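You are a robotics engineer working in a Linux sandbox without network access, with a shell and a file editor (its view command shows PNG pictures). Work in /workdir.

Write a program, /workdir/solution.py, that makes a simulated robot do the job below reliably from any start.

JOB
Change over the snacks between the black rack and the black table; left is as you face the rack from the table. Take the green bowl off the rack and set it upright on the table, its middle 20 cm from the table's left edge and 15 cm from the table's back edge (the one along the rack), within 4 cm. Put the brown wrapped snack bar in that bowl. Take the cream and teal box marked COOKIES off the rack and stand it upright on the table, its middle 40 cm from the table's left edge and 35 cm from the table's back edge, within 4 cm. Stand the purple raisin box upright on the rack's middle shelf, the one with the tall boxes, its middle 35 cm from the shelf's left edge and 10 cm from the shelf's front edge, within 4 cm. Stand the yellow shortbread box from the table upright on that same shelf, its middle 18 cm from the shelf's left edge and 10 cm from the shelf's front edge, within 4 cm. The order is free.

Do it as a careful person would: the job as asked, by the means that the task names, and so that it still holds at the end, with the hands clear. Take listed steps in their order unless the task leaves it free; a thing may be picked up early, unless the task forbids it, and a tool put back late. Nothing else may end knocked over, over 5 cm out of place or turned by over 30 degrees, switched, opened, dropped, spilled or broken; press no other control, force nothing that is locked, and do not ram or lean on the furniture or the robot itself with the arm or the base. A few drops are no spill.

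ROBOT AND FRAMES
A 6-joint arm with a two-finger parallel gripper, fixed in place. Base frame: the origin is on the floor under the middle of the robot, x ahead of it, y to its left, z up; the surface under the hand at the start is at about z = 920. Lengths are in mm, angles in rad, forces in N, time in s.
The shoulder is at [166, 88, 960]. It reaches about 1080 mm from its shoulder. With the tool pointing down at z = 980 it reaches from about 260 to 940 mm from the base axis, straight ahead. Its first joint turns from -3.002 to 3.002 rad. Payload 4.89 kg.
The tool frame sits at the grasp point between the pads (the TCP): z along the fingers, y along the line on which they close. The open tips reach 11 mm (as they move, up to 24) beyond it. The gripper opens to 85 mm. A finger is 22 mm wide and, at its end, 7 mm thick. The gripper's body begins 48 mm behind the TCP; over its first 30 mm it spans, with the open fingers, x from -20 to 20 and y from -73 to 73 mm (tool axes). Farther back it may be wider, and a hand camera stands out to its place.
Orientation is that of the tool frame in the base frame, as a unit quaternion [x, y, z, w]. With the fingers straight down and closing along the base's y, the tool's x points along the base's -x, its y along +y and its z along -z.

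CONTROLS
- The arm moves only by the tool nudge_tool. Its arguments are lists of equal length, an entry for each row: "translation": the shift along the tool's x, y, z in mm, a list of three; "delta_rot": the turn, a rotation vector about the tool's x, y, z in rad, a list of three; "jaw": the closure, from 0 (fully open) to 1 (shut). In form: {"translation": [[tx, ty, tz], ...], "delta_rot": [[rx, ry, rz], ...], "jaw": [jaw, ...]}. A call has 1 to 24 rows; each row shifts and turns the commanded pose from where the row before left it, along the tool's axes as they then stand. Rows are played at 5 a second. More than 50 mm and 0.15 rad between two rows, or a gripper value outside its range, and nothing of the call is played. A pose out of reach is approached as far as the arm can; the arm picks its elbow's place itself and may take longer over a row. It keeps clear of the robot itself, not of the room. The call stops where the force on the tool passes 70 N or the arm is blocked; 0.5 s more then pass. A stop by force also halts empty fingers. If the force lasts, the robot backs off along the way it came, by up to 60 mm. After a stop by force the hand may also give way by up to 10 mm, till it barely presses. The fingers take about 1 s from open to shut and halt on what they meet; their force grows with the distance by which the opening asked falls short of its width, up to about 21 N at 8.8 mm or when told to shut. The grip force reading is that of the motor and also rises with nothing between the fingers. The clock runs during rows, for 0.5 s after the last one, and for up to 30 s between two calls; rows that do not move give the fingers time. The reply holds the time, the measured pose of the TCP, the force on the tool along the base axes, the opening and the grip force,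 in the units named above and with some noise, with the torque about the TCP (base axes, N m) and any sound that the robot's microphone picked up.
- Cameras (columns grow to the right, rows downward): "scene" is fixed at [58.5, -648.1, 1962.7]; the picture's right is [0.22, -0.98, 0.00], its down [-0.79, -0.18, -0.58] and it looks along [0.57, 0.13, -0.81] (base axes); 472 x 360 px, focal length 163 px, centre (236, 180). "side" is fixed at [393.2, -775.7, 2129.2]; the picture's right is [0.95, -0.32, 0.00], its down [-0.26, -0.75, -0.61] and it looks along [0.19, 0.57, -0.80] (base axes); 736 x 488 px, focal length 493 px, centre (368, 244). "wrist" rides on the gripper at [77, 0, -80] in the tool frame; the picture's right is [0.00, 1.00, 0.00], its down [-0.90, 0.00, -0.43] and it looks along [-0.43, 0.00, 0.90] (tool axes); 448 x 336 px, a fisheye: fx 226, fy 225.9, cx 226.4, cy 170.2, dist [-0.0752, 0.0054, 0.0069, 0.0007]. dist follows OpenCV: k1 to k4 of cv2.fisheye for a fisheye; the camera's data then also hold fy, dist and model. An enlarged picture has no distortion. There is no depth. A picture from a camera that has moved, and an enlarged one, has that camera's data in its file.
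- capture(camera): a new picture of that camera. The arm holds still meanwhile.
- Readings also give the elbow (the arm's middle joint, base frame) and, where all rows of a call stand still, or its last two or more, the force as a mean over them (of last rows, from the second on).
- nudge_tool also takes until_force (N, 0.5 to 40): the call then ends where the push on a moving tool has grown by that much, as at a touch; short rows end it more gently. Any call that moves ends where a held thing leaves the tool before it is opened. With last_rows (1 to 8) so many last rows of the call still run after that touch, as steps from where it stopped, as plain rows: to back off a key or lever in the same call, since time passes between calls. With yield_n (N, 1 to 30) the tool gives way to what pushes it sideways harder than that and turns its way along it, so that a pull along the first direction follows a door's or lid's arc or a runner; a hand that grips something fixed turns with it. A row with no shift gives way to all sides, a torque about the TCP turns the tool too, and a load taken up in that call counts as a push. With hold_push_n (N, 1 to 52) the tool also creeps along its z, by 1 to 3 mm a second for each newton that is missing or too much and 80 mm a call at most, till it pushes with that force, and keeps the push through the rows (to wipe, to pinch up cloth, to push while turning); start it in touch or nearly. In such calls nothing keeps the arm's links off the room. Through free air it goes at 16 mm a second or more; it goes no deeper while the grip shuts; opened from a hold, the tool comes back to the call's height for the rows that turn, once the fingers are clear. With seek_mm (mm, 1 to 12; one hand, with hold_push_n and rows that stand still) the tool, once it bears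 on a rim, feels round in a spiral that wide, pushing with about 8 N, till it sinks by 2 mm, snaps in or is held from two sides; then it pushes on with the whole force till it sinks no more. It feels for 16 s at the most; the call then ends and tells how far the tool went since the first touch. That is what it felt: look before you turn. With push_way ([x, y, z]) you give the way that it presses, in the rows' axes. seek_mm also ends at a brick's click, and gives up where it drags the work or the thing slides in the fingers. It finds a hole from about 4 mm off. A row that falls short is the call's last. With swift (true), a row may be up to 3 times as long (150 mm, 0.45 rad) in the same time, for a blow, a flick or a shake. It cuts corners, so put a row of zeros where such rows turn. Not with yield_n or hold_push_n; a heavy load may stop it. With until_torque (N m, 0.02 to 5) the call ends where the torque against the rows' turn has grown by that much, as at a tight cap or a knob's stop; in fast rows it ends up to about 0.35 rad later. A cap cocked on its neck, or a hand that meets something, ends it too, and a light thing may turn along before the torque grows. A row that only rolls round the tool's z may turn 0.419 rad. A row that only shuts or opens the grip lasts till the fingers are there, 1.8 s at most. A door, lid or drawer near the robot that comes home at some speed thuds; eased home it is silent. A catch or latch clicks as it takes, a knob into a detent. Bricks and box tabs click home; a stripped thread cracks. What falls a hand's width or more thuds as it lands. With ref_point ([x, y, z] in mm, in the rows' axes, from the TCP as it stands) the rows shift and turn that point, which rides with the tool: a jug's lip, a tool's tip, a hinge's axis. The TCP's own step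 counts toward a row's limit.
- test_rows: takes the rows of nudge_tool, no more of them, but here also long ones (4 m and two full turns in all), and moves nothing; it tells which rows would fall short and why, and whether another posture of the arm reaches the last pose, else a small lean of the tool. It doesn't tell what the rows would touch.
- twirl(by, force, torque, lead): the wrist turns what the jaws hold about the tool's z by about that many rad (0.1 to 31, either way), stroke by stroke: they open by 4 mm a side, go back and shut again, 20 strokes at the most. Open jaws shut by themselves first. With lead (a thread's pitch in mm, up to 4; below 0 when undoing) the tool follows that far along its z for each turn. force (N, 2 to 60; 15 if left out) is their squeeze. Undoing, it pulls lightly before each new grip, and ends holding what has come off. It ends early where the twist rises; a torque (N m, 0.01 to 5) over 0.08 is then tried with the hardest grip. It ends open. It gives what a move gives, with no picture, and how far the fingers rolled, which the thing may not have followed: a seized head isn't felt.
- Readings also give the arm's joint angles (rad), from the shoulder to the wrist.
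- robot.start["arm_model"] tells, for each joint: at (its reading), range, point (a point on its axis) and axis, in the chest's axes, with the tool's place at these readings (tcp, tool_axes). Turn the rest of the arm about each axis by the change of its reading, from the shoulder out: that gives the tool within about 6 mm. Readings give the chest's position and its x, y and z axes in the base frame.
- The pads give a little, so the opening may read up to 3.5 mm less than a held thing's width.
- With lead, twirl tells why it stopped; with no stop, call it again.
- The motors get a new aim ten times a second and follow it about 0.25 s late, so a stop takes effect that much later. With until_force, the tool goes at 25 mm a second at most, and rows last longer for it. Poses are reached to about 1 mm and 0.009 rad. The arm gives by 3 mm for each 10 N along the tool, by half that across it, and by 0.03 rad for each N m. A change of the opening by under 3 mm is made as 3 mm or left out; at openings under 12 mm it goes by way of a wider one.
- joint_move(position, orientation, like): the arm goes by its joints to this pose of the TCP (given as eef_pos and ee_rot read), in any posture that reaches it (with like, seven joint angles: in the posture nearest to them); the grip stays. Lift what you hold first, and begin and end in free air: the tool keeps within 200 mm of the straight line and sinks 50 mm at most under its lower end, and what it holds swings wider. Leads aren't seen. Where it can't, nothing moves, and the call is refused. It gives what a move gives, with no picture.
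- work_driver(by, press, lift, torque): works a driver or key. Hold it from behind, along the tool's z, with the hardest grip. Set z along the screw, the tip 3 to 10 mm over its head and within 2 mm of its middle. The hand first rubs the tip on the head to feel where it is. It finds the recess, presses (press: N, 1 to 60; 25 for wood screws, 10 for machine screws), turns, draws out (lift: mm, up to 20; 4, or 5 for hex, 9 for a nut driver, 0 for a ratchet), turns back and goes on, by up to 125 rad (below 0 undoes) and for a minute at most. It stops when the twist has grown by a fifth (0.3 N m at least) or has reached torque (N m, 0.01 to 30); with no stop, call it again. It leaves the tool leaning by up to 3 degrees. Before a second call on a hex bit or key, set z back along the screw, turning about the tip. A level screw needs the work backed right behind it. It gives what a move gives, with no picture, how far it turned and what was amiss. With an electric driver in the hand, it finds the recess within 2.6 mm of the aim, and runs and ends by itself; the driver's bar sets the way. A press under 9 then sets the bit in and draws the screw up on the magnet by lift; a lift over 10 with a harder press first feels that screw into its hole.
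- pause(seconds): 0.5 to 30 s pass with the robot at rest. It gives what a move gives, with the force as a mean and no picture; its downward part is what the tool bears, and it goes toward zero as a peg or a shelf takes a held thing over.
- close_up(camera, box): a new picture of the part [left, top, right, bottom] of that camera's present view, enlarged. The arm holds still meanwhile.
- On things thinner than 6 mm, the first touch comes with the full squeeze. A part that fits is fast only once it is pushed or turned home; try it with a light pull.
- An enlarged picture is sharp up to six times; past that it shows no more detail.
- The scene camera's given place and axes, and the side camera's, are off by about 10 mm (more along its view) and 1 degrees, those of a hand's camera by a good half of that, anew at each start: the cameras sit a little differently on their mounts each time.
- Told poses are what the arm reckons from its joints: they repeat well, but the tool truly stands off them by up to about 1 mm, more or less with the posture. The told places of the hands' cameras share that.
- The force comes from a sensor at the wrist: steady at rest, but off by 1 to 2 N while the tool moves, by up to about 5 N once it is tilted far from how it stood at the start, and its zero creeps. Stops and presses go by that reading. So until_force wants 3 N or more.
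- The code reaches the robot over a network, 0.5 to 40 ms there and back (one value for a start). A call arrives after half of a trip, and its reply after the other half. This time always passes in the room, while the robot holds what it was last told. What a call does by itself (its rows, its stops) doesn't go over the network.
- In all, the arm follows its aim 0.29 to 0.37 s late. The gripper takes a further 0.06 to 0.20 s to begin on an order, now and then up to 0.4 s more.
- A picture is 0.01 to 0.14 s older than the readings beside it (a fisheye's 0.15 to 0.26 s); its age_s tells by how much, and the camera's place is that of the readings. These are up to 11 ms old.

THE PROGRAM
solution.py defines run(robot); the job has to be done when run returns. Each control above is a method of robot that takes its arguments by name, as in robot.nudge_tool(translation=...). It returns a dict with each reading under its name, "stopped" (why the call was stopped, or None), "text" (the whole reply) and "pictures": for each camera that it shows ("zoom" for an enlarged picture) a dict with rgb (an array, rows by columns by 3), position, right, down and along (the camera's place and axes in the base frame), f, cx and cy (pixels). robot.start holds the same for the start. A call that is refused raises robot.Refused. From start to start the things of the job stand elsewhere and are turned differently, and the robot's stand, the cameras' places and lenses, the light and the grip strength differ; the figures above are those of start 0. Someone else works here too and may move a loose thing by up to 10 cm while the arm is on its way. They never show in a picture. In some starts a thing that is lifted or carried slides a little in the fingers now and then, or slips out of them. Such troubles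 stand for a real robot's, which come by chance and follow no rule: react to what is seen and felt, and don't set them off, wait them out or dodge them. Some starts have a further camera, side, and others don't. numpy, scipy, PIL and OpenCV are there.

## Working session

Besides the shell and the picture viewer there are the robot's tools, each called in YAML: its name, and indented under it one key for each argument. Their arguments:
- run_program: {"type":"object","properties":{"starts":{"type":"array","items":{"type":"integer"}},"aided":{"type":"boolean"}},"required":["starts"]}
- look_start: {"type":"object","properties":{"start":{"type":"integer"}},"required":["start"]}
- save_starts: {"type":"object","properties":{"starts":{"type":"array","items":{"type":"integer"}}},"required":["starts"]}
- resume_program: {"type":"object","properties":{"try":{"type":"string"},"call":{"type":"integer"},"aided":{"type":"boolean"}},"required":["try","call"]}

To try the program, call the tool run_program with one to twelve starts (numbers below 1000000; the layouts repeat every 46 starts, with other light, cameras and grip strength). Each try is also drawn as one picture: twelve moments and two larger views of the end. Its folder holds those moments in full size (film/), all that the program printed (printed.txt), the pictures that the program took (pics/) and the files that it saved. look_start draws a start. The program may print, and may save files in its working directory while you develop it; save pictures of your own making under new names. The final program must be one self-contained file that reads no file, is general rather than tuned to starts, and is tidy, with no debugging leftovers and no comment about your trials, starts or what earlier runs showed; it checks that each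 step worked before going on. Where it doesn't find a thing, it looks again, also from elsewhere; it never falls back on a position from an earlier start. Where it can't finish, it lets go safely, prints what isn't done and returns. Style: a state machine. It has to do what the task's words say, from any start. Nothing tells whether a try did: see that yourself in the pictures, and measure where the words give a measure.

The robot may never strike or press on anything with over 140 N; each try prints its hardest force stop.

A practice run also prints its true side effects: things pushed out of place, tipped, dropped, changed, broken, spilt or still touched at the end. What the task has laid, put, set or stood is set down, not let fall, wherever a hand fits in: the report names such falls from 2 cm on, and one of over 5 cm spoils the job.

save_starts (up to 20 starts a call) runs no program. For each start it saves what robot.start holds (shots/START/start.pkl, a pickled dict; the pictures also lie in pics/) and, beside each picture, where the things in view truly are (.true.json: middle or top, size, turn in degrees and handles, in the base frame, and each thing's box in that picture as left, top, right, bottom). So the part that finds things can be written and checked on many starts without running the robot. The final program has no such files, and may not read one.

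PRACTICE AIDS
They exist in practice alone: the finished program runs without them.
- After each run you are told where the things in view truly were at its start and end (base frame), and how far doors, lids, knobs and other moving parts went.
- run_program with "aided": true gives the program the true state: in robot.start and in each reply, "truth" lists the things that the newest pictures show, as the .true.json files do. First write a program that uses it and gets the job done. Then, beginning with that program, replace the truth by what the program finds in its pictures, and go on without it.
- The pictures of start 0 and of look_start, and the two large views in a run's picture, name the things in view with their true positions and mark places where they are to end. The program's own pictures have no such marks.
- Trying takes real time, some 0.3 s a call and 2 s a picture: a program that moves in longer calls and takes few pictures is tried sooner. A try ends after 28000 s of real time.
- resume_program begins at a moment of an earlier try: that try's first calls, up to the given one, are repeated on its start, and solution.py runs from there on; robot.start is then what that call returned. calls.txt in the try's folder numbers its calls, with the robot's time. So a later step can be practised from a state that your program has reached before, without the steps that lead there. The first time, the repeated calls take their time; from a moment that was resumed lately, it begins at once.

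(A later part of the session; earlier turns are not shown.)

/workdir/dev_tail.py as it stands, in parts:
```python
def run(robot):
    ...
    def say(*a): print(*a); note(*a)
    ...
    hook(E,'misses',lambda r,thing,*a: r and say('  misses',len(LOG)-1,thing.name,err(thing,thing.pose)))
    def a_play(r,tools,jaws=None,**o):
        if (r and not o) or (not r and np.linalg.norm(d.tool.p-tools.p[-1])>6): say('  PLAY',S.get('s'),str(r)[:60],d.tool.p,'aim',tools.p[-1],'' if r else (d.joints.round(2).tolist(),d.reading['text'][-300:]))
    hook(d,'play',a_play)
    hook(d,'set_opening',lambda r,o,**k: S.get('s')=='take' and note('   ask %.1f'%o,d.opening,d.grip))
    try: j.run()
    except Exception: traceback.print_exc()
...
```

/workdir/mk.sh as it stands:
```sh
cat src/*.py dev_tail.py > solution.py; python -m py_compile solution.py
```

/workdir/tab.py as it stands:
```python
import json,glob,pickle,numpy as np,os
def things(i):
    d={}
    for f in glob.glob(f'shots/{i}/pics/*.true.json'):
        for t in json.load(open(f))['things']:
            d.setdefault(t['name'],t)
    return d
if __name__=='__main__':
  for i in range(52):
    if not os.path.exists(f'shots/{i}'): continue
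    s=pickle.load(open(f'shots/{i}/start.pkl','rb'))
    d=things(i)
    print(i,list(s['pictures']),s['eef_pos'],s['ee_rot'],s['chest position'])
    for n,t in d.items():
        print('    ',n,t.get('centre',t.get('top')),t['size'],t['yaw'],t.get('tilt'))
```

```bash
cd /workdir; cat src/50_job.py
```

```text
# ----------------------------------------------------------------------------
# The job
# ----------------------------------------------------------------------------
class Job:
    """A state machine: each state is a method that returns the next one."""
    GOAL_TOLERANCE, MAY_BE_MOVED, POOR_PLAN = 27.0, 100.0, 50.0
    TRIES_EACH, MOST_TROUBLES = 8, 25
    # Drawn-in postures from which the hand camera looks round without coming near any furniture.
    LOOKOUTS = np.array([(0.2, -0.66, 1.45, 1.5, 1.85, -2.45), (-0.7, -0.66, 1.45, 1.6, 1.95, -2.45),
                         (-0.75, -0.66, 1.45, 1.5, 2.25, -2.45)])
    # For each top, the points to look at in a search, and from how far.
    SWEEPS = {TABLE_Z: ([(250, -480, TABLE_Z), (550, -300, TABLE_Z), (300, -180, TABLE_Z)], 480),
              SHELF_Z: ([(230, 190, SHELF_Z + 30), (470, 170, SHELF_Z + 50), (370, 200, SHELF_Z + 40)], 380)}

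    def __init__(self, robot):
        self.robot, self.things, self.driver = robot, job_things(), Driver(robot)
        self.arm, self.planner = self.driver.arm, Planner(self.driver, self.things)
        self.eyes, self.bowl, self.bar = Eyes(self.driver, self.things), self.things[0], self.things[-1]
        self.tries, self.parked, self.false_alarms = Counter(), Counter(), Counter()
        self.troubles, self.room_found, self.checked, self.slipped = 0, False, set(), set()
        self.thing = self.plan = self.hold = self.place = None

    def run(self):
        state = self.find_room
        while state is not None:
            try:
                state = state()
            except (Trouble, self.robot.Refused) as trouble:
                print(f"{state.__name__}: {trouble}")
                self.troubles += 1
                state = self.recover if self.troubles < self.MOST_TROUBLES else \
                    self.give_up if self.troubles == self.MOST_TROUBLES else self.finish

    # States ------------------------------------------------------------------
    def find_room(self):
        """Draws the arm in, looks round and finds the table; each new attempt tips the camera further."""
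        self.driver.gauge_grip()
        space, q = Space(self.arm, [], FULL_OPENING), self.driver.joints
        for posture in [[max(q[0], -0.8), *FOLDED[1:5], q[5]], *self.LOOKOUTS - vec(0, 0, 0, 0.15, 0, 0) * self.troubles]:
            self.travel(space.by_joints(self.driver.joints, posture), space)
            self.eyes.snap()
        self.room_found = self.eyes.find_room()
        if not self.room_found:
            raise Trouble("the table is not to be made out")
        return self.survey

    def survey(self):
        """Looks over the table and the shelf for the things."""
        self.sweep(TABLE_Z, least_gap=45)
        self.room_found = self.eyes.tune()
        if not self.room_found:
            raise Trouble("the table is not where it seemed to be")
        views = {TABLE_Z: self.eyes.first_views[:], SHELF_Z: self.sweep(SHELF_Z)}
        for thing in self.things:
            thing.pose, sure = self.eyes.search(thing, views[thing.top], places_on(thing.top, 13))
            thing.doubt = 0.0 if sure else 25.0
        return self.choose

    def choose(self):
        """Picks the next thing to move and plans how; only if none can go to its goal is one put aside."""
        self.update()
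        for make_room in (False, True):
            for thing in self.things:
                if not self.is_waiting(thing) or (thing is self.bar and self.is_waiting(self.bowl) and not make_room):
                    continue
                self.update(thing, self.bowl if thing is self.bar else thing)
                self.plan = self.plan_for(thing, make_room) if self.is_waiting(thing) else None
                if self.plan is not None:
                    self.thing = thing
                    self.tries[thing] += 1
                    return self.approach
        return self.inspect

    def approach(self):
        """Takes the open hand to just before the thing, and looks whether it is still there."""
        thing, path = self.thing, self.plan.path
        space = self.planner.space(thing.open_to)
        self.checked.clear()
        self.driver.set_opening(thing.open_to)
        self.travel(path, space)
        if self.eyes.follow(thing, self.eyes.snap()) is thing.pose or self.false_alarms[thing] >= 2:
            return self.take
        print(f"The {thing.name} is not where it was.")
        before, thing.doubt = thing.pose, self.MAY_BE_MOVED
        near = Space(self.arm, [thing.whereabouts()], thing.open_to).gaps(path) < 24
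        self.travel(path[max(np.argmax(near) - 2, 0):][::-1], space)
        self.driver.set_opening(FULL_OPENING)
        self.update(thing)
        self.false_alarms[thing] += thing.pose is not None and thing.strayed(before) < 10
        return self.choose

    def take(self):
        """Closes in and grips."""
        thing, grip = self.thing, self.plan.grip
        thing.doubt = 30.0
        if self.driver.line(grip.tool, 5, until_force=6):
            raise Trouble(f"the hand met something on its way to the {thing.name}")
        if thing.grip_force is None:
            self.driver.set_opening(0)
        else:
            self.driver.squeeze(thing.width - thing.pad_give, thing.grip_force)
        if not self.is_holding(thing):
            raise Trouble(f"the fingers did not close on the {thing.name}")
        self.hold = grip.hold
        return self.lift

    def lift(self):
        raised = self.planner.lift_off(self.thing, self.driver.tool, self.hold, self.plan.low)
        if raised is not None:
            self.check(self.driver.line(raised, 6))
        return self.carry

    def carry(self):
        """Takes the held thing to just over its place."""
        thing, plan = self.thing, self.plan
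        places = self.planner.places(thing, self.hold, plan.poses, plan.pose_cost, self.driver.joints, plan.low)
        for i in [i for i in (0, 3, 12, 40) if i < len(places)]:
            path = self.planner.carry_route(thing, self.hold, self.driver.joints, places[i], plan.low)
            if path is not None:
                self.place = places[i]
                self.travel(path, self.planner.carrying(thing, self.hold), 0.7)
                return self.aim_at_bowl if thing is self.bar and self.bowl.contains(self.place.pose) else self.set_down
        raise Trouble(f"there is no way to carry the {thing.name}")

    def aim_at_bowl(self):
        """Looks whether the bowl is still under the bar."""
        pose = self.eyes.follow(self.bowl, self.eyes.snap(), [self.bar.block(self.driver.tool * self.hold)])
        if pose is None or pose is self.bowl.pose:
            return self.set_down
        self.bowl.pose = pose
        self.plan.poses, self.plan.pose_cost = self.planner.goal_poses(self.bar)
        raise Trouble("the bowl is not where it was")

    def set_down(self):
        """Lowers the thing until it touches; a touch that comes early has to come twice."""
        touched_at = -np.inf
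        for height, step in ((20, 5), *[(-14, 1.8)] * 4):
            stopped = self.driver.line(self.place.tool.shifted(UP * height), step, until_force=4)
            self.check()
            if stopped:
                height = self.driver.tool.p[2] - self.place.tool.p[2]
                if height < 7 or abs(height - touched_at) < 2.5:
                    return self.release
                touched_at = height
        raise Trouble(f"the {self.thing.name} did not touch down")

    def release(self):
        thing, place = self.thing, self.place
        self.driver.set_opening(thing.release_to, rows=4)
        self.let_go(doubt=12.0)
        self.slipped.discard(thing)
        self.check(self.driver.line(self.driver.tool.shifted(place.after.p - place.tool.p), 10))
        self.driver.set_opening(FULL_OPENING)
        return self.choose

    def recover(self):
        """Goes on with a thing that is still in the hand; else draws the hand back to look anew."""
        thing = self.thing
        if not self.room_found:
            return self.find_room if self.troubles < 3 else self.finish
        if self.hold is not None and self.is_holding(thing):
            self.tries[thing] += 1
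            if self.tries[thing] == self.TRIES_EACH - 2:
                self.plan.poses, self.plan.pose_cost = self.planner.parking_poses(thing)
            return self.lift if self.tries[thing] <= self.TRIES_EACH else self.give_up
        if self.hold is not None:
            self.let_go(self.MAY_BE_MOVED)
            self.slipped.add(thing)
        self.draw_back()
        return self.choose

    def inspect(self):
        """Looks at all that has not been seen since the last move; what is not right is taken up again."""
        seen = len(self.checked)
        self.update(*self.things)
        return self.choose if len(self.checked) > seen else self.finish

    def give_up(self):
        """Lowers a held thing on to whatever is under it and lets go."""
        if self.hold is not None:
            if self.is_holding(self.thing) and not self.driver.line(self.driver.tool.shifted(-UP * 500), 3, until_force=5):
                return self.finish
            self.let_go(self.MAY_BE_MOVED)
            self.draw_back()
        return self.finish

    def finish(self):
        undone = [thing.name for thing in self.things if not self.is_done(thing)]
        print("Not done: " + ", ".join(undone) if undone else "All done.")

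    # What the states know ----------------------------------------------------
    def is_done(self, thing):
        if thing.pose is None or thing.doubt:
            return False
        if thing is self.bar:
            return self.bowl.contains(thing.pose)
        offset = thing.pose.p - UP * thing.size[2] / 2 - thing.goal
        return thing.upright and np.hypot(*offset[:2]) < self.GOAL_TOLERANCE and abs(offset[2]) < 15

    def is_waiting(self, thing):
        """A thing that has slipped from the fingers is set down anew even if it landed on its goal."""
        if thing.pose is None or self.tries[thing] >= self.TRIES_EACH:
            return False
        return thing in self.slipped or not self.is_done(thing)

    def is_holding(self, thing):
        return self.driver.grip > 3 and max(thing.width - 9, 1.5) < self.driver.opening < thing.width + 7

    def check(self, stopped=None):
        if self.hold is not None and not self.is_holding(self.thing):
            raise Trouble(f"the {self.thing.name} has left the fingers")
        if stopped:
            raise Trouble(stopped)

    def plan_for(self, thing, make_room):
        """A good transfer to the goal; failing that, one to a place from which the thing is easier to take."""
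        if thing is self.bar and self.bowl.pose is None:
            return None
        plan, is_box = self.planner.transfer(thing, *self.planner.goal_poses(thing)), isinstance(thing, Box)
        if plan and (plan.cost < self.POOR_PLAN or not is_box or thing.on_shelf or self.parked[thing]):
            return plan
        if self.is_done(thing) or self.parked[thing] >= 3:
            return plan
        if not make_room and not (is_box and thing.on_shelf):
            return None
        parking = self.planner.parking_poses(thing)
        detour = self.planner.transfer(thing, *parking)
        if not detour and is_box and thing.on_shelf and thing.upright:
            detour = self.planner.transfer(thing, *parking, pinch=True)
        self.parked[thing] += bool(detour)
        return detour or plan

    # Moving ------------------------------------------------------------------
    def travel(self, path, space, pace=1.0):
        self.check(self.driver.follow(path, pace * np.interp(space.gaps(path), [10, 50], [0.35, 0.95])))

    def let_go(self, doubt):
        """Notes that the thing is out of the hand, somewhere near where it was held."""
        thing = self.thing
        thing.pose, thing.doubt, self.hold = thing.resting(self.driver.tool * self.hold), doubt, None

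    def draw_back(self):
        """Opens the hand and takes it away from the thing that it was at."""
        if self.thing is not None:
            self.driver.set_opening(self.thing.open_to, rows=3)
            way_out = self.planner.way_out(self.thing)
            if way_out is not None:
                self.driver.line(way_out, 5, until_force=10)
        self.driver.set_opening(FULL_OPENING)

    # Looking -----------------------------------------------------------------
    def look_at(self, target, distance, hidden=(), least_gap=28, unlike=2):
        """Takes a picture of a point from the best viewpoint that differs from those of the last pictures."""
        space = self.planner.space(self.driver.opening)
        views = self.planner.viewpoints(target, distance, space, hidden, least_gap, self.eyes.last_views[-unlike:])
        for i in [i for i in (0, 10, 50) if i < len(views)]:
            path = space.route(self.driver.joints, views.q[i], max(least_gap - 5, 24))
            if path is not None:
                self.travel(path, space)
                break
        return self.eyes.snap()

    def sweep(self, top, least_gap=28):
        spots, distance = self.SWEEPS[top]
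        return [self.look_at(vec(*spot), distance, least_gap=least_gap) for spot in spots]

    def update(self, *wanted):
        """Looks at the wanted things and at all whose places are in doubt, unless that has just been done."""
        while True:
            due = [thing for thing in self.things if thing not in self.checked
                   and (thing in wanted or thing.pose is None or thing.doubt)]
            if not due:
                return
            thing = max(due, key=lambda thing: thing.doubt)
            if thing is self.bar and self.bowl not in self.checked and self.bowl.contains(thing.pose):
                thing = self.bowl
            self.locate(thing)
            self.checked.add(thing)

    def locate(self, thing):
        """Looks closely where a thing should be and, failing that, searches its own top and then the other."""
        for top in (None, thing.top, TABLE_Z + SHELF_Z - thing.top):
            if top is not None:
                thing.pose, thing.top = None, top
                thing.pose, thing.doubt = self.eyes.search(thing, self.sweep(top), places_on(top, 13))[0], 25.0
            if thing.pose is not None and self.look_closely(thing):
                return
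        thing.pose, thing.top = None, TABLE_Z + SHELF_Z - thing.top

    def look_closely(self, thing):
        """Fixes a thing's pose from two near views; tells whether it was there."""
        for attempt in range(3):
            aimed, distance = thing.pose.p, 300 + thing.doubt
            views = [self.look_at(aimed, distance, [thing], unlike=2 + 2 * (attempt > 0)) for _ in range(2)]
            places = places_on(thing.top, 12)
            pose, sure = self.eyes.search(thing, views, places[np.linalg.norm((places - aimed)[:, :2], axis=1) < 190])
            if sure and distance < 340 and np.linalg.norm(pose.p - aimed) < 110:
                thing.pose, thing.doubt = pose, 0.0
                self.note_the_rest(thing, views)
                return True
            if pose is None and attempt > 0:
                break
            thing.pose, thing.doubt = pose or thing.pose, 15.0 if sure else 35.0 if pose else self.MAY_BE_MOVED
        return False

    def note_the_rest(self, thing, views):
        """Takes from views of one thing what they show of the others."""
        if thing is self.bowl and self.eyes.finds_in(thing, self.bar, views):
            self.bar.pose, self.bar.doubt = thing.pose.shifted(UP * 12), 0.0
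            self.checked.add(self.bar)
        for other in self.things:
            if other is not thing and other not in self.checked and other.pose is not None and not other.doubt:
                if not (other is self.bar and self.is_done(other)) and self.eyes.misses(other, views):
                    other.doubt = self.MAY_BE_MOVED


def run(robot):
    Job(robot).run()
```

```bash
cd /workdir; cat src/40_eyes.py src/42_fit.py src/44_find.py
```

```text
# ----------------------------------------------------------------------------
# Pictures
# ----------------------------------------------------------------------------
def pick(image, pixels):
    """Samples an image between its pixels."""
    flat = np.clip(pixels.reshape(-1, 2), -9, 9999).astype(np.float32)
    count = len(flat)
    flat = np.pad(flat, ((0, 1024 - count % 1024), (0, 0))).reshape(-1, 1024, 2)
    values = cv2.remap(image, flat, None, cv2.INTER_LINEAR, borderMode=cv2.BORDER_REPLICATE)
    return values.reshape(-1, *image.shape[2:])[:count].reshape(*pixels.shape[:-1], *image.shape[2:])


class View:
    """A picture with its camera. One from the hand knows which of its pixels show the hand itself."""

    def __init__(self, picture, opening=None):
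        self.rgb = np.ascontiguousarray(picture["rgb"])
        self.told = Pose(picture["position"], np.stack([picture["right"], picture["down"], picture["along"]], 1))
        self.camera = self.told
        self.focal, self.centre = vec(picture["f"], picture.get("fy", picture["f"])), vec(picture["cx"], picture["cy"])
        self.angles = np.linspace(0, 1.45, 600)
        if picture.get("model") == "fisheye":
            self.radii = self.angles * np.polyval([*picture["dist"][::-1], 1], self.angles ** 2)
        else:
            self.radii = np.tan(self.angles)
        self.free = np.zeros(self.rgb.shape[:2], np.float32)
        self.free[3:-3, 3:-3] = 1
        if opening is not None:
            self._mask_hand(opening)

    def _mask_hand(self, opening):
        rows, columns = np.indices(self.free.shape)
        rays = self.rays(np.stack([columns, rows], -1))
        balls = hand_balls(opening)
        for (*centre, _), radius in zip(balls, balls[:, 3] + 3):
            centre = (centre - CAMERA_ON_HAND.p) @ CAMERA_ON_HAND.R
            if centre[2] > radius:
                self.free[rays @ centre > np.sqrt(centre @ centre - radius ** 2)] = 0
        self.free[3:] = np.minimum.accumulate(self.free[3:], axis=0)
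        self.free[np.hypot(columns - self.centre[0], rows - self.centre[1]) > 0.96 * self.focal[0]] = 0

    def project(self, points):
        local = (points - self.camera.p) @ self.camera.R
        off_axis = np.hypot(local[..., 0], local[..., 1]) + 1e-9
        radius = np.interp(np.arctan2(off_axis, local[..., 2]), self.angles, self.radii, right=99)
        return local[..., :2] * (radius / off_axis)[..., None] * self.focal + self.centre

    def rays(self, pixels):
        """The directions of pixels in the camera's own frame."""
        offset = (pixels - self.centre) / self.focal
        angle = np.interp(np.linalg.norm(offset, axis=-1), self.radii, self.angles)[..., None]
        return np.concatenate([unit(offset) * np.sin(angle), np.cos(angle)], -1)

    def shows(self, points, blocks=()):
        """True for points that are in the picture and hidden neither by the hand nor by a block."""
        shown = pick(self.free, self.project(points)) > 0.99
        for block in blocks:
            shown[shown] = ~block.crosses(self.camera.p, points[shown])
        return shown

    @cached_property
    def tones(self):
        """The logarithm of the colours: shade and colour cast only shift it."""
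        return np.log(cv2.GaussianBlur(self.rgb.astype(np.float32), (0, 0), 0.7) + 10)

    @cached_property
    def greenness(self):
        """How much greener each pixel is than the greyest parts of the picture."""
        green = cv2.GaussianBlur(self.tones @ np.float32([-0.35, 1, -0.65]), (0, 0), 1)
        return green - np.float32(np.percentile(green[self.free > 0], 12))

    @cached_property
    def features(self):
        grey = cv2.cvtColor(self.rgb, cv2.COLOR_RGB2GRAY)
        spots, marks = cv2.SIFT_create(600, contrastThreshold=0.012).detectAndCompute(grey, self.free.astype(np.uint8))
        return self.rays(np.array([spot.pt for spot in spots]).reshape(-1, 2)), marks


MOUNT_LIMITS = vec(24, 24, 24, 8, 8, 8)


def mount_error(values):
    """A shift, and a turn given by how far it moves a point 200 mm away."""
    return Pose(values[:3], rotation(values[3:6] / 200))


def calibrate(views, start):
    """How the hand camera sits off its told place, from features that several views have in common."""
    pairs = []
    for i, j in combinations(range(len(views)), 2):
        (rays_a, marks_a), (rays_b, marks_b) = views[i].features, views[j].features
        if min(len(rays_a), len(rays_b)) > 1 and np.linalg.norm(views[i].told.p - views[j].told.p) > 40:
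            for best, second in cv2.BFMatcher().knnMatch(marks_a, marks_b, 2):
                if best.distance < 0.78 * second.distance:
                    pairs.append((i, j, *rays_a[best.queryIdx], *rays_b[best.trainIdx]))
    if len(pairs) < 30:
        return start
    pairs = np.array(pairs)
    told = Pose([view.told.p for view in views], [view.told.R for view in views])
    first, second = pairs[:, :2].T.astype(int)

    def misses(values):
        cameras = told * mount_error(values)
        a, b = ((cameras.R[k] @ rays[..., None])[..., 0] for k, rays in ((first, pairs[:, 2:5]), (second, pairs[:, 5:])))
        baseline = unit(cameras.p[second] - cameras.p[first])
        across_a, across_b = np.cross(baseline, a), np.cross(baseline, b)
        off_plane = (across_a * b).sum(1) / np.sqrt((across_a ** 2 + across_b ** 2).sum(1) + 1e-3)
        return np.concatenate([views[0].focal[0] * off_plane, np.tile(values / 25, 3)])

    def solved(values, scales):
        for scale in scales:
            result = least_squares(misses, values, bounds=(-MOUNT_LIMITS, MOUNT_LIMITS), loss="cauchy", f_scale=scale)
            values = result.x
        return result

    results = solved(np.zeros(6), (3, 1, 0.4)), solved(np.zeros(6), (0.8, 0.4)), solved(0.99 * start, (0.4,))
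    return min(results, key=lambda result: result.cost).x


def find_table(views):
    """The base's rough pose in the room: the table is a grey oblong amid the green of floor and walls."""
    cell, count = 12.0, 360
    x, y = grid(*[(np.arange(count) - count / 2) * cell] * 2)
    plane = np.stack([x, y, 0 * x + TABLE_Z], 1).reshape(count, count, 3)
    plans = []
    for view in views:
        shown = view.shows(plane) & (np.linalg.norm(plane - view.camera.p, axis=-1) < 4 * (view.camera.p[2] - TABLE_Z))
        green = np.clip(pick(view.greenness, view.project(plane)), 0, 0.13)
        plans.append(np.where(shown, green, np.nan).astype(np.float32))
    long, deep = round(TABLE_LENGTH / cell), round(TABLE_DEPTH / cell)
    left, back = (count // 2 + a.astype(int) for a in grid(np.arange(8, 55), np.arange(0, deep)))
    right, front = left + long, back - deep
    found = []
    for yaw in rad(np.arange(0, 360, 2.0)):
        turn = cv2.getRotationMatrix2D((count / 2, count / 2), np.degrees(yaw), 1)
        turned = np.array([cv2.warpAffine(plan, turn, plan.shape, borderValue=np.nan) for plan in plans])
        rise_x, rise_y = (np.nansum(np.roll(turned, -2, axis) - np.roll(turned, 2, axis), 0) for axis in (1, 2))
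        ends, sides = np.cumsum(rise_x, 1), np.cumsum(rise_y, 0)
        floor = np.nansum(np.maximum(turned - 0.06, 0), 0).cumsum(0).cumsum(1)
        score = (ends[right, back] - ends[right, front] - ends[left, back] + ends[left, front]
                 + sides[right, back] - sides[left, back] - sides[right, front] + sides[left, front]
                 - 0.12 * (floor[right, back] - floor[left, back] - floor[right, front] + floor[left, front]))
        i = np.argmax(score)
        found.append((score[i], yaw, count / 2 - left[i], count / 2 - back[i]))
    _, yaw, x, y = max(found)
    return Pose(vec(x, y, 0) * cell, about_z(yaw))


# ----------------------------------------------------------------------------
# Fitting shapes to pictures
# ----------------------------------------------------------------------------
class Shape:
    """The edges of a convex body as points, each with its direction and the normals of its two faces."""

    def __init__(self, corners, spacing):
        hull, rows = ConvexHull(corners), []
        for face, others in enumerate(hull.neighbors):
            for k, other in enumerate(others):
                normals = hull.equations[[face, other], :3]
                if face < other and normals[0] @ normals[1] < 0.999:
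                    a, b = corners[np.delete(hull.simplices[face], k)]
                    count = max(round(np.linalg.norm(b - a) / spacing), 1)
                    rows += [(a + (b - a) * (i + 0.5) / count, unit(b - a), *normals) for i in range(count)]
        self.points, self.along, self.first, self.second = np.array(rows).transpose(1, 0, 2)
        self.crease = (self.first * self.second).sum(1) < 0.3

    def seen_from(self, eye, pose):
        """The edges of the posed body (or a stack of them) as an eye sees them.

        out is the way across an edge that shows as a turn of 1 rad; rim marks the silhouette.
        """
        sight = self.points - pose.inverse().apply(eye[None])
        first, second = (sight * self.first).sum(-1) < 0, (sight * self.second).sum(-1) < 0
        out = unit(np.cross(self.along, sight)) * np.linalg.norm(sight, axis=-1, keepdims=True)
        out *= np.sign((out * (self.first + self.second)).sum(-1, keepdims=True))
        turned = Pose(0 * pose.p, pose.R)
        return Options(points=pose.apply(self.points), out=turned.apply(out), rim=first ^ second,
                       along=turned.apply(self.along), seen=(first ^ second) | (first & second & self.crease))


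def edge_profiles(view, edges, reach, likeness):
    """For each edge point and each offset across it, in pixels, how much the picture looks like that edge."""
    offsets = np.arange(-reach - 6, reach + 7) / view.focal[0]
    across = edges.points[:, None] + offsets[:, None] * edges.out[:, None]
    length = edges.along * np.maximum(np.linalg.norm(edges.out, axis=1, keepdims=True) / view.focal[0], 1)
    pixels = view.project(across + np.multiply.outer([-4, -2, 0, 2, 4], length)[:, :, None])
    step = np.linalg.norm(np.gradient(pick(view.tones, pixels).mean(0), axis=1), axis=-1)
    profile = step / (step + 0.035)
    if likeness is not None:
        like = uniform_filter1d(pick(likeness, pixels[2]), 5, axis=1)
        profile += 0.7 * edges.rim[:, None] * np.maximum(np.roll(like, 3, 1) - np.roll(like, -3, 1), -0.3)
    return np.where(pick(view.free, pixels[2]) > 0.99, profile, 0.3)[:, 6:-6]


def settle(shape, pose, views, blocks, moves, pivot, spans, likeness=lambda view: None):
    """Moves a body until its edges lie on those in the pictures; gives its pose, the fit and the points seen.

    moves are the ways in which it is free, each a shift and a turn about the pivot, to be taken by up to each span.
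    """
    steps = np.stack(grid(*[np.linspace(-1, 1, 13 if len(moves) > 2 else 25)] * len(moves)), 1)
    fit, count = 0.0, 0
    for span in spans:
        total, count = np.zeros(len(steps)), 0
        for view in views:
            edges = shape.seen_from(view.camera.p, pose)
            edges = edges[edges.seen & view.shows(edges.points, blocks)]
            if len(edges.points) < 6:
                continue
            shifts = moves[:, None, :3] + np.cross(moves[:, None, 3:], edges.points - pivot)
            gains = span * view.focal[0] * (shifts * edges.out).sum(-1) / (edges.out ** 2).sum(-1)
            reach = int(min(np.abs(gains).sum(0).max(), 70)) + 2
            profiles = edge_profiles(view, edges, reach, likeness(view))
            slack = int(np.median(np.abs(gains).max(0)) / 12) * 2 + 1
            profiles = (profiles + maximum_filter1d(profiles, slack, axis=1)) / 2
            rows = np.broadcast_to(np.arange(len(profiles)), (len(steps), len(profiles)))
            total += pick(profiles.astype(np.float32), np.stack([steps @ gains + reach, rows], -1)).sum(1)
            count += len(profiles)
        if count == 0:
            break
        best = np.argmax(total / count - 0.002 * (steps ** 2).sum(1))
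        move, fit = span * steps[best] @ moves, total[best] / count
        pose = Pose(pivot + move[:3], rotation(move[3:])) * pose.shifted(-pivot)
        pivot = pivot + move[:3]
    return pose, fit, count


def level_moves(radius):
    """The ways in which a body is free on a level top: the turn moves points at that radius as far as a shift."""
    return np.array([[1, 0, 0, 0, 0, 0], [0, 1, 0, 0, 0, 0], [0, 0, 0, 0, 0, 1 / radius]], float)


# ----------------------------------------------------------------------------
# Finding the things
# ----------------------------------------------------------------------------
TOPS = {TABLE_Z: ((25, 900), (-TABLE_DEPTH + 25, -15)), SHELF_Z: ((-40, 620), (SHELF_FRONT + 10, 450))}
SCREENS = [SHELF] + RACK[1:2] + RACK[3:]


def places_on(top, spacing):
    x, y = grid(*[np.arange(*limits, spacing) for limits in TOPS[top]])
    return np.stack([x, y, 0 * x + top], 1)


def top_tones(view, top):
    """The tones of the table's or the shelf's top in a view."""
    places = places_on(top, 18)
    return pick(view.tones, view.project(places[view.shows(places, SCREENS)]))


class Finder:
    """Finds one thing by its colours and its shape."""

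    def __init__(self, thing, cast):
        self.thing, self.cast, self.maps = thing, cast, {}
        self.fine, self.rough = Shape(thing.corners(), 7), Shape(thing.corners(), 35)
        self.inside = np.stack(grid(*np.outer(thing.size, [-0.36, -0.12, 0.12, 0.36])), 1)
        self.inside = self.inside[::3] * ([0.75, 0.75, 1] if isinstance(thing, Bowl) else 1)

    def colours(self, view, top):
        """Two maps of a view: where it has the thing's own hues, and where it looks like the thing at all."""
        if (view, top) not in self.maps:
            tones = view.tones - self.cast
            chroma = tones[..., ::2] - tones[..., 1:2]
            hued = 0
            for hue in self.thing.hues:
                along, across = chroma @ unit(hue), chroma @ unit(hue[::-1] * [1, -1])
                strength = np.clip(along / np.linalg.norm(hue) * 3.3 - 0.5, 0, 1)
                hued = np.maximum(hued, strength * np.exp(-(across / (0.03 + 0.22 * np.abs(along))) ** 2))
            ground = top_tones(view, top)
            level = np.median(ground if len(ground) > 40 else view.tones[view.free > 0])
            pale = np.clip((view.tones.mean(-1) - level - 0.12) / 0.35, 0, 1)
            pale *= np.exp(-(np.linalg.norm(chroma - [0, -0.03], axis=-1) / 0.19) ** 4)
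            self.maps[view, top] = np.dstack([hued, np.maximum(hued, self.thing.pale * pale)]).astype(np.float32)
        return self.maps[view, top]

    def coverage(self, points, views, top, blocks, wanted=None):
        """The two colour maps, averaged over the last axis of the points where views show them, and how much that is."""
        total, weight = np.zeros((*points(views[0]).shape[:-2], 2)), 0
        for view in views:
            shown = view.shows(points(view), blocks) & (True if wanted is None else wanted(view))
            values = pick(self.colours(view, top), view.project(points(view)))
            total, weight = total + (values * shown[..., None]).mean(-2), weight + shown.mean(-1)
        return total / (weight[..., None] + 0.05), weight

    def silhouette(self, poses, views, top, blocks):
        """How well poses part the thing's colours from the rest; and the share of its own hues within."""
        inside = poses.apply(self.inside)
        within, weight = self.coverage(lambda view: inside, views, top, blocks)
        edges = {view: self.rough.seen_from(view.camera.p, poses) for view in views}
        rings = {view: e.points + 12 * unit(e.out) for view, e in edges.items()}
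        around, _ = self.coverage(rings.get, views, top, blocks, lambda view: edges[view].rim)
        return (within[..., 1] - 0.6 * around[..., 1]) * np.minimum(weight / 0.6, 1), within[..., 0]

    def guesses(self, places, attitude, views, blocks, count):
        """A few unlike poses over the places that the colours speak for."""
        top, height = places[0, 2], np.abs(attitude[2]) @ self.thing.size
        columns = places[:, None] + np.outer([0.15, 0.4, 0.65, 0.9], UP * height)
        within, weight = self.coverage(lambda view: columns, views, top, blocks)
        places = places[np.argsort(-(within[:, 1] + 0.3 * within[:, 0]) * np.minimum(weight, 1))[:220]]
        index, yaw = grid(range(len(places)), [0] if isinstance(self.thing, Bowl) else rad(np.arange(0, 180, 15)))
        poses = Pose(places[index.astype(int)] + UP * height / 2, about_z(yaw) @ attitude)
        score, hued = self.silhouette(poses, views, top, blocks)
        score, found = score + np.minimum(hued, 0.12), []
        for _ in range(count):
            best = np.argmax(score)
            found.append(poses[best])
            score[np.linalg.norm(poses.p - poses.p[best], axis=1) + 70 * np.abs(wrap(yaw - yaw[best], np.pi)) < 30] = -9
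        return found

    def refine(self, pose, views, blocks, spans=(18, 7, 2.5)):
        """The pose with its edges fitted, and its merit: how well edges and colours agree with it."""
        top = top_under(pose.p)
        moves = level_moves(self.thing.size[0] / 2)[:2 if isinstance(self.thing, Bowl) else 3]
        pose, fit, count = settle(self.fine, pose, views, blocks, moves, pose.p, spans,
                                  lambda view: self.colours(view, top)[..., 1].copy())
        score, hued = self.silhouette(pose, views, top, blocks)
        return pose, (fit + score) * np.interp(count, [0, 60], [0.6, 1]) - 3 * max(0.08 - hued, 0)
```

```bash
cd /workdir; cat src/46_sight.py; cat p6.py; cat p7.py; cat offl.py
```

```text
class Eyes:
    """Keeps the hand camera's views, and reads the furniture and the things from them."""
    TABLE_TOP = Shape(np.stack(grid((0, TABLE_LENGTH), (-TABLE_DEPTH, 0), (TABLE_Z - 1, TABLE_Z)), 1), 14)
    VIEWS_TO_TUNE = 16
    LEAST_MERIT, SURE_MERIT = 1.1, 1.38

    def __init__(self, driver, things):
        self.driver, self.arm, self.things = driver, driver.arm, things
        pictures = driver.reading["pictures"]
        self.overview, self.first_views = View(pictures["scene"]), [View(pictures["wrist"], driver.opening)]
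        self.last_views, self.mount, self.cast, self.tuned_with = [], np.zeros(6), None, 0

    def snap(self):
        self.driver.rest()
        view = View(self.driver.robot.capture(camera="wrist")["pictures"]["wrist"], self.driver.opening)
        view.camera = self.arm.base * view.told * mount_error(self.mount)
        self.last_views = self.last_views[-3:] + [view]
        if len(self.first_views) < self.VIEWS_TO_TUNE:
            self.first_views.append(view)
        return view

    def stand_in(self, base):
        self.arm.stand_in(base)
        for view in self.first_views + self.last_views:
            view.camera = base * view.told * mount_error(self.mount)

    def find_room(self):
        """Finds the table with no knowledge of where it is; tells whether that worked."""
        self.stand_in(Pose(np.zeros(3)))
        self.stand_in(find_table([self.overview] + self.first_views))
        return self.fit_table() > 0.68

    def fit_table(self):
        """Puts the table's edges on those in the pictures; tells how well they fit."""
        fits = [settle(self.TABLE_TOP, Pose(np.zeros(3)), self.first_views, [SHELF] + RACK[1:] + STOCK[3:],
                       level_moves(700), vec(300, -400, TABLE_Z), spans, lambda view: 1 - np.clip(view.greenness * 10, 0, 1))
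                for spans in ((50, 18, 7, 3), (16, 6, 3))]
        error, fit, _ = max(fits, key=lambda fit: fit[1])
        self.stand_in(error.inverse() * self.arm.base)
        return fit

    def tune(self):
        """Works out the camera's mount, the table's place and the colour cast; tells whether all agree."""
        self.mount, self.tuned_with = calibrate(self.first_views, self.mount), len(self.first_views)
        self.stand_in(self.arm.base)
        tones = np.concatenate([top_tones(view, TABLE_Z) for view in self.first_views])
        self.cast = np.median(tones - tones[:, 1:2], 0)
        return self.fit_table() > 0.76

    def neighbours(self, thing):
        """The blocks of the other standing things whose places are known."""
        return [other.block() for other in self.things
                if other is not thing and other.pose is not None and not other.doubt and not isinstance(other, Bar)]

    def search(self, thing, views, places):
        """The pose over the places that suits the thing best, or None; and whether that is beyond doubt."""
        if self.tuned_with < len(self.first_views):
            self.tune()
        finder, neighbours = Finder(thing, self.cast), self.neighbours(thing)
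        best, merit = None, self.LEAST_MERIT
        for attitude in thing.attitudes:
            poses = finder.guesses(places, attitude, views, SCREENS + neighbours, 4)
            if thing.pose is not None and abs(thing.pose.R[2] @ attitude[2]) > 0.8:
                poses.append(thing.resting(thing.pose))
            for pose in poses:
                pose, worth = finder.refine(pose, views, SCREENS + neighbours)
                if worth > merit and least_gap(pose.apply(finder.inside)[None], 0, neighbours + STOCK)[0] > -4:
                    best, merit = pose, worth
            if merit > self.SURE_MERIT:
                break
        return best, merit > self.SURE_MERIT

    def follow(self, thing, view, held=()):
        """The thing's pose if a close view bears it out, else one near it that fits the view, else None."""
        shape, moves = Shape(thing.corners(), 7), level_moves(thing.size[0] / 2)
        blocks = SCREENS + self.neighbours(thing) + list(held)

        def fitted(poses, ways, spans):
            fits = [settle(shape, pose, [view], blocks, ways, pose.p, spans) for pose in poses]
            return sorted([fit[:2] for fit in fits if fit[2] > 35], key=lambda fit: -fit[1])

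        own = fitted([thing.pose], moves, (5, 2))
        shifts = np.stack(grid(np.arange(-96, 97, 24), np.arange(-96, 97, 24), [0]), 1)
        rivals = fitted([thing.pose.shifted(shift) for shift in shifts if np.hypot(*shift[:2]) < 112], moves[:2], (14,))
        rivals = fitted([pose for pose, _ in rivals[:5]], moves, (5, 2))
        rival, rival_fit = next((fit for fit in rivals if np.linalg.norm(fit[0].p - thing.pose.p) > 16), (None, 0))
        if not own or own[0][1] > max(0.6, rival_fit - 0.07):
            return thing.pose
        return rival if rival_fit > 0.72 else None

    def misses(self, thing, views):
        """Whether views that were taken for something else show that the thing has gone from its place."""
        views = [view for view in views if np.linalg.norm(view.camera.p - thing.pose.p) < 600]
        finder = Finder(thing, self.cast)
        _, fit, count = settle(finder.fine, thing.pose, views, SCREENS + self.neighbours(thing),
                               level_moves(thing.size[0] / 2), thing.pose.p, (12, 4))
        return count > 70 and fit < 0.58

    def finds_in(self, bowl, bar, views):
        """Whether the bowl shows the bar's colours within."""
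        inside = bowl.pose.apply(bowl.rings(24, [(10, 25), (24, 25), (38, 28)]))
        return Finder(bar, self.cast).coverage(lambda view: inside, views, bowl.top, SCREENS)[0][0] > 0.15
from offl import *
def mkjob(i):
    j=Job(FakeRobot(i%46)); base=true_room(i).inverse(); j.arm.stand_in(base); tr=offl_things(i%46)
    for t in j.things: r=tr[TN.get(t.name,t.name)]; t.pose=base*Pose(r['centre'],about_z(rad(r['yaw'])))
    j.update=lambda *a: None
    q=FOLDED.copy(); q[0]=max(-j.arm.base.yaw-.2,-1.3); setq(j.driver,q); return j
from tab import things as offl_things
def play(j,hook=None):
    s=''; t0=time.time()
    for n in range(14):
        if j.choose().__name__!='approach': break
        t,p=j.thing,j.plan
        if hook and hook(j): s+=f' <{t.name[:3]} moved>'; continue
        sk=np.degrees(wrap(np.arctan2(p.grip.tool.R[1,1],p.grip.tool.R[0,1])-t.pose.yaw-np.pi/2,np.pi))
        x=(f' sk{sk:.0f}' if 'bowl' not in t.name and abs(sk)>1 else '')+f' d{np.degrees(np.arcsin(-p.grip.tool.R[2,2])):.0f}' +(f' h{p.place.above.p[2]-p.place.tool.p[2]:.0f}' if p.place.pose.p[2]>1200 else '')+(f' D{t.pose.p[2]+t.size[2]/2-p.grip.tool.p[2]:.0f}' if 'box' in t.name else '')
        t.pose=p.place.pose; setq(j.driver,j.arm.inverse(p.place.after)[0])
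        tag='PINCH' if p.low else '' if j.is_done(t) else 'PARK'
        s+=f" [{t.name[:3]}{tag} {p.cost:.0f}{x}]"
    und=[t.name for t in j.things if not j.is_done(t)]
    return s+(f' STUCK {und}' if und else '')+f' {time.time()-t0:.0f}s'
if __name__=='__main__':
    for i in eval(sys.argv[1]): print(f'{i}:'+play(mkjob(i)),flush=True)
from p6 import *
rng=np.random.default_rng(int(sys.argv[2]))
for i in eval(sys.argv[1]):
  for k in eval(sys.argv[3]):
    j=mkjob(i); st={'done':False}
    def hook(j):
        t=j.thing
        if st['done'] or t is not j.things[k]: return False
        for _ in range(200):
            p=Pose(t.pose.p+heading(rng.uniform(0,7))*rng.uniform(50,100),about_z(rng.uniform(-.25,.25))@t.pose.R)
            pts=p.apply(t.outline())
            if least_gap(pts[None],0,j.planner.blocks(t,TABLE,SHELF))[0]<15: continue
            if (t.on_shelf and pts[:,1].min()<45) or (not t.on_shelf and (pts[:,1].max()>-5 or pts[:,0].min()<5)): continue
            t.pose=p; st['done']=True; st['p']=p; return True
    s=play(j,hook)
    print(f'{i}:',j.things[k].name[:3],j.arm.pivot[:2].round(),st.get('p') and (st['p'].p[:2].round(),round(np.degrees(wrap(st['p'].yaw,np.pi)))),s,flush=True)
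import glob,pickle,time,sys
def load_src(upto='99'):
    return ''.join(open(f).read() for f in sorted(glob.glob('/workdir/src/*.py')) if f.split('/')[-1][:2]<=upto)
exec(compile(load_src(),'all','exec'))
from tab import things as _things
np.set_printoptions(suppress=True,precision=2,linewidth=170)
TN={'green bowl':'bowl'}
def true_room(i):
    T=_things(i%46)['black table']; return Pose(vec(*T['top'][:2],0),about_z(rad(T['yaw'])))*Pose([-737.2,414.5,0])
class FakeRobot:
    def __init__(s,i): s.start=pickle.load(open(f'/workdir/shots/{i}/start.pkl','rb'))
def setup(i):
    d=Driver(FakeRobot(i%46)); base=true_room(i).inverse(); d.arm.stand_in(base); th=job_things(); tr=_things(i%46)
    for t in th: r=tr[TN.get(t.name,t.name)]; t.pose=base*Pose(r['centre'],about_z(rad(r['yaw'])))
    return d,th,Planner(d,th)
def setq(d,q):
    d.reading=dict(d.reading); d.reading['joint angles']=np.insert(q,2,0)
def desc(tool):
    z=tool.R[:,2]; return f'az{np.degrees(np.arctan2(z[1],z[0])):.0f} dip{np.degrees(np.arcsin(-z[2])):.0f} cam{tool.R[2,0]:.1f}'
```

```bash
cd /workdir; python - <<'E'
s=open('dev_tail.py').read()
if 'leant' not in s:
    s=s.replace("    def a_play(r,tools,jaws=None,**o):\n","    def a_play(r,tools,jaws=None,**o):\n        tx=d.reading['text']\n        if 'leant' in tx or 'thud' in tx: say('  TEXT',S.get('s'),[l for l in tx.split('\\n') if 'leant' in l or 'thud' in l])\n")
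    open('dev_tail.py','w').write(s)
E
sh mk.sh; ls runs | tail -3
```

```text
043_start55
043_start60
043_start91
```

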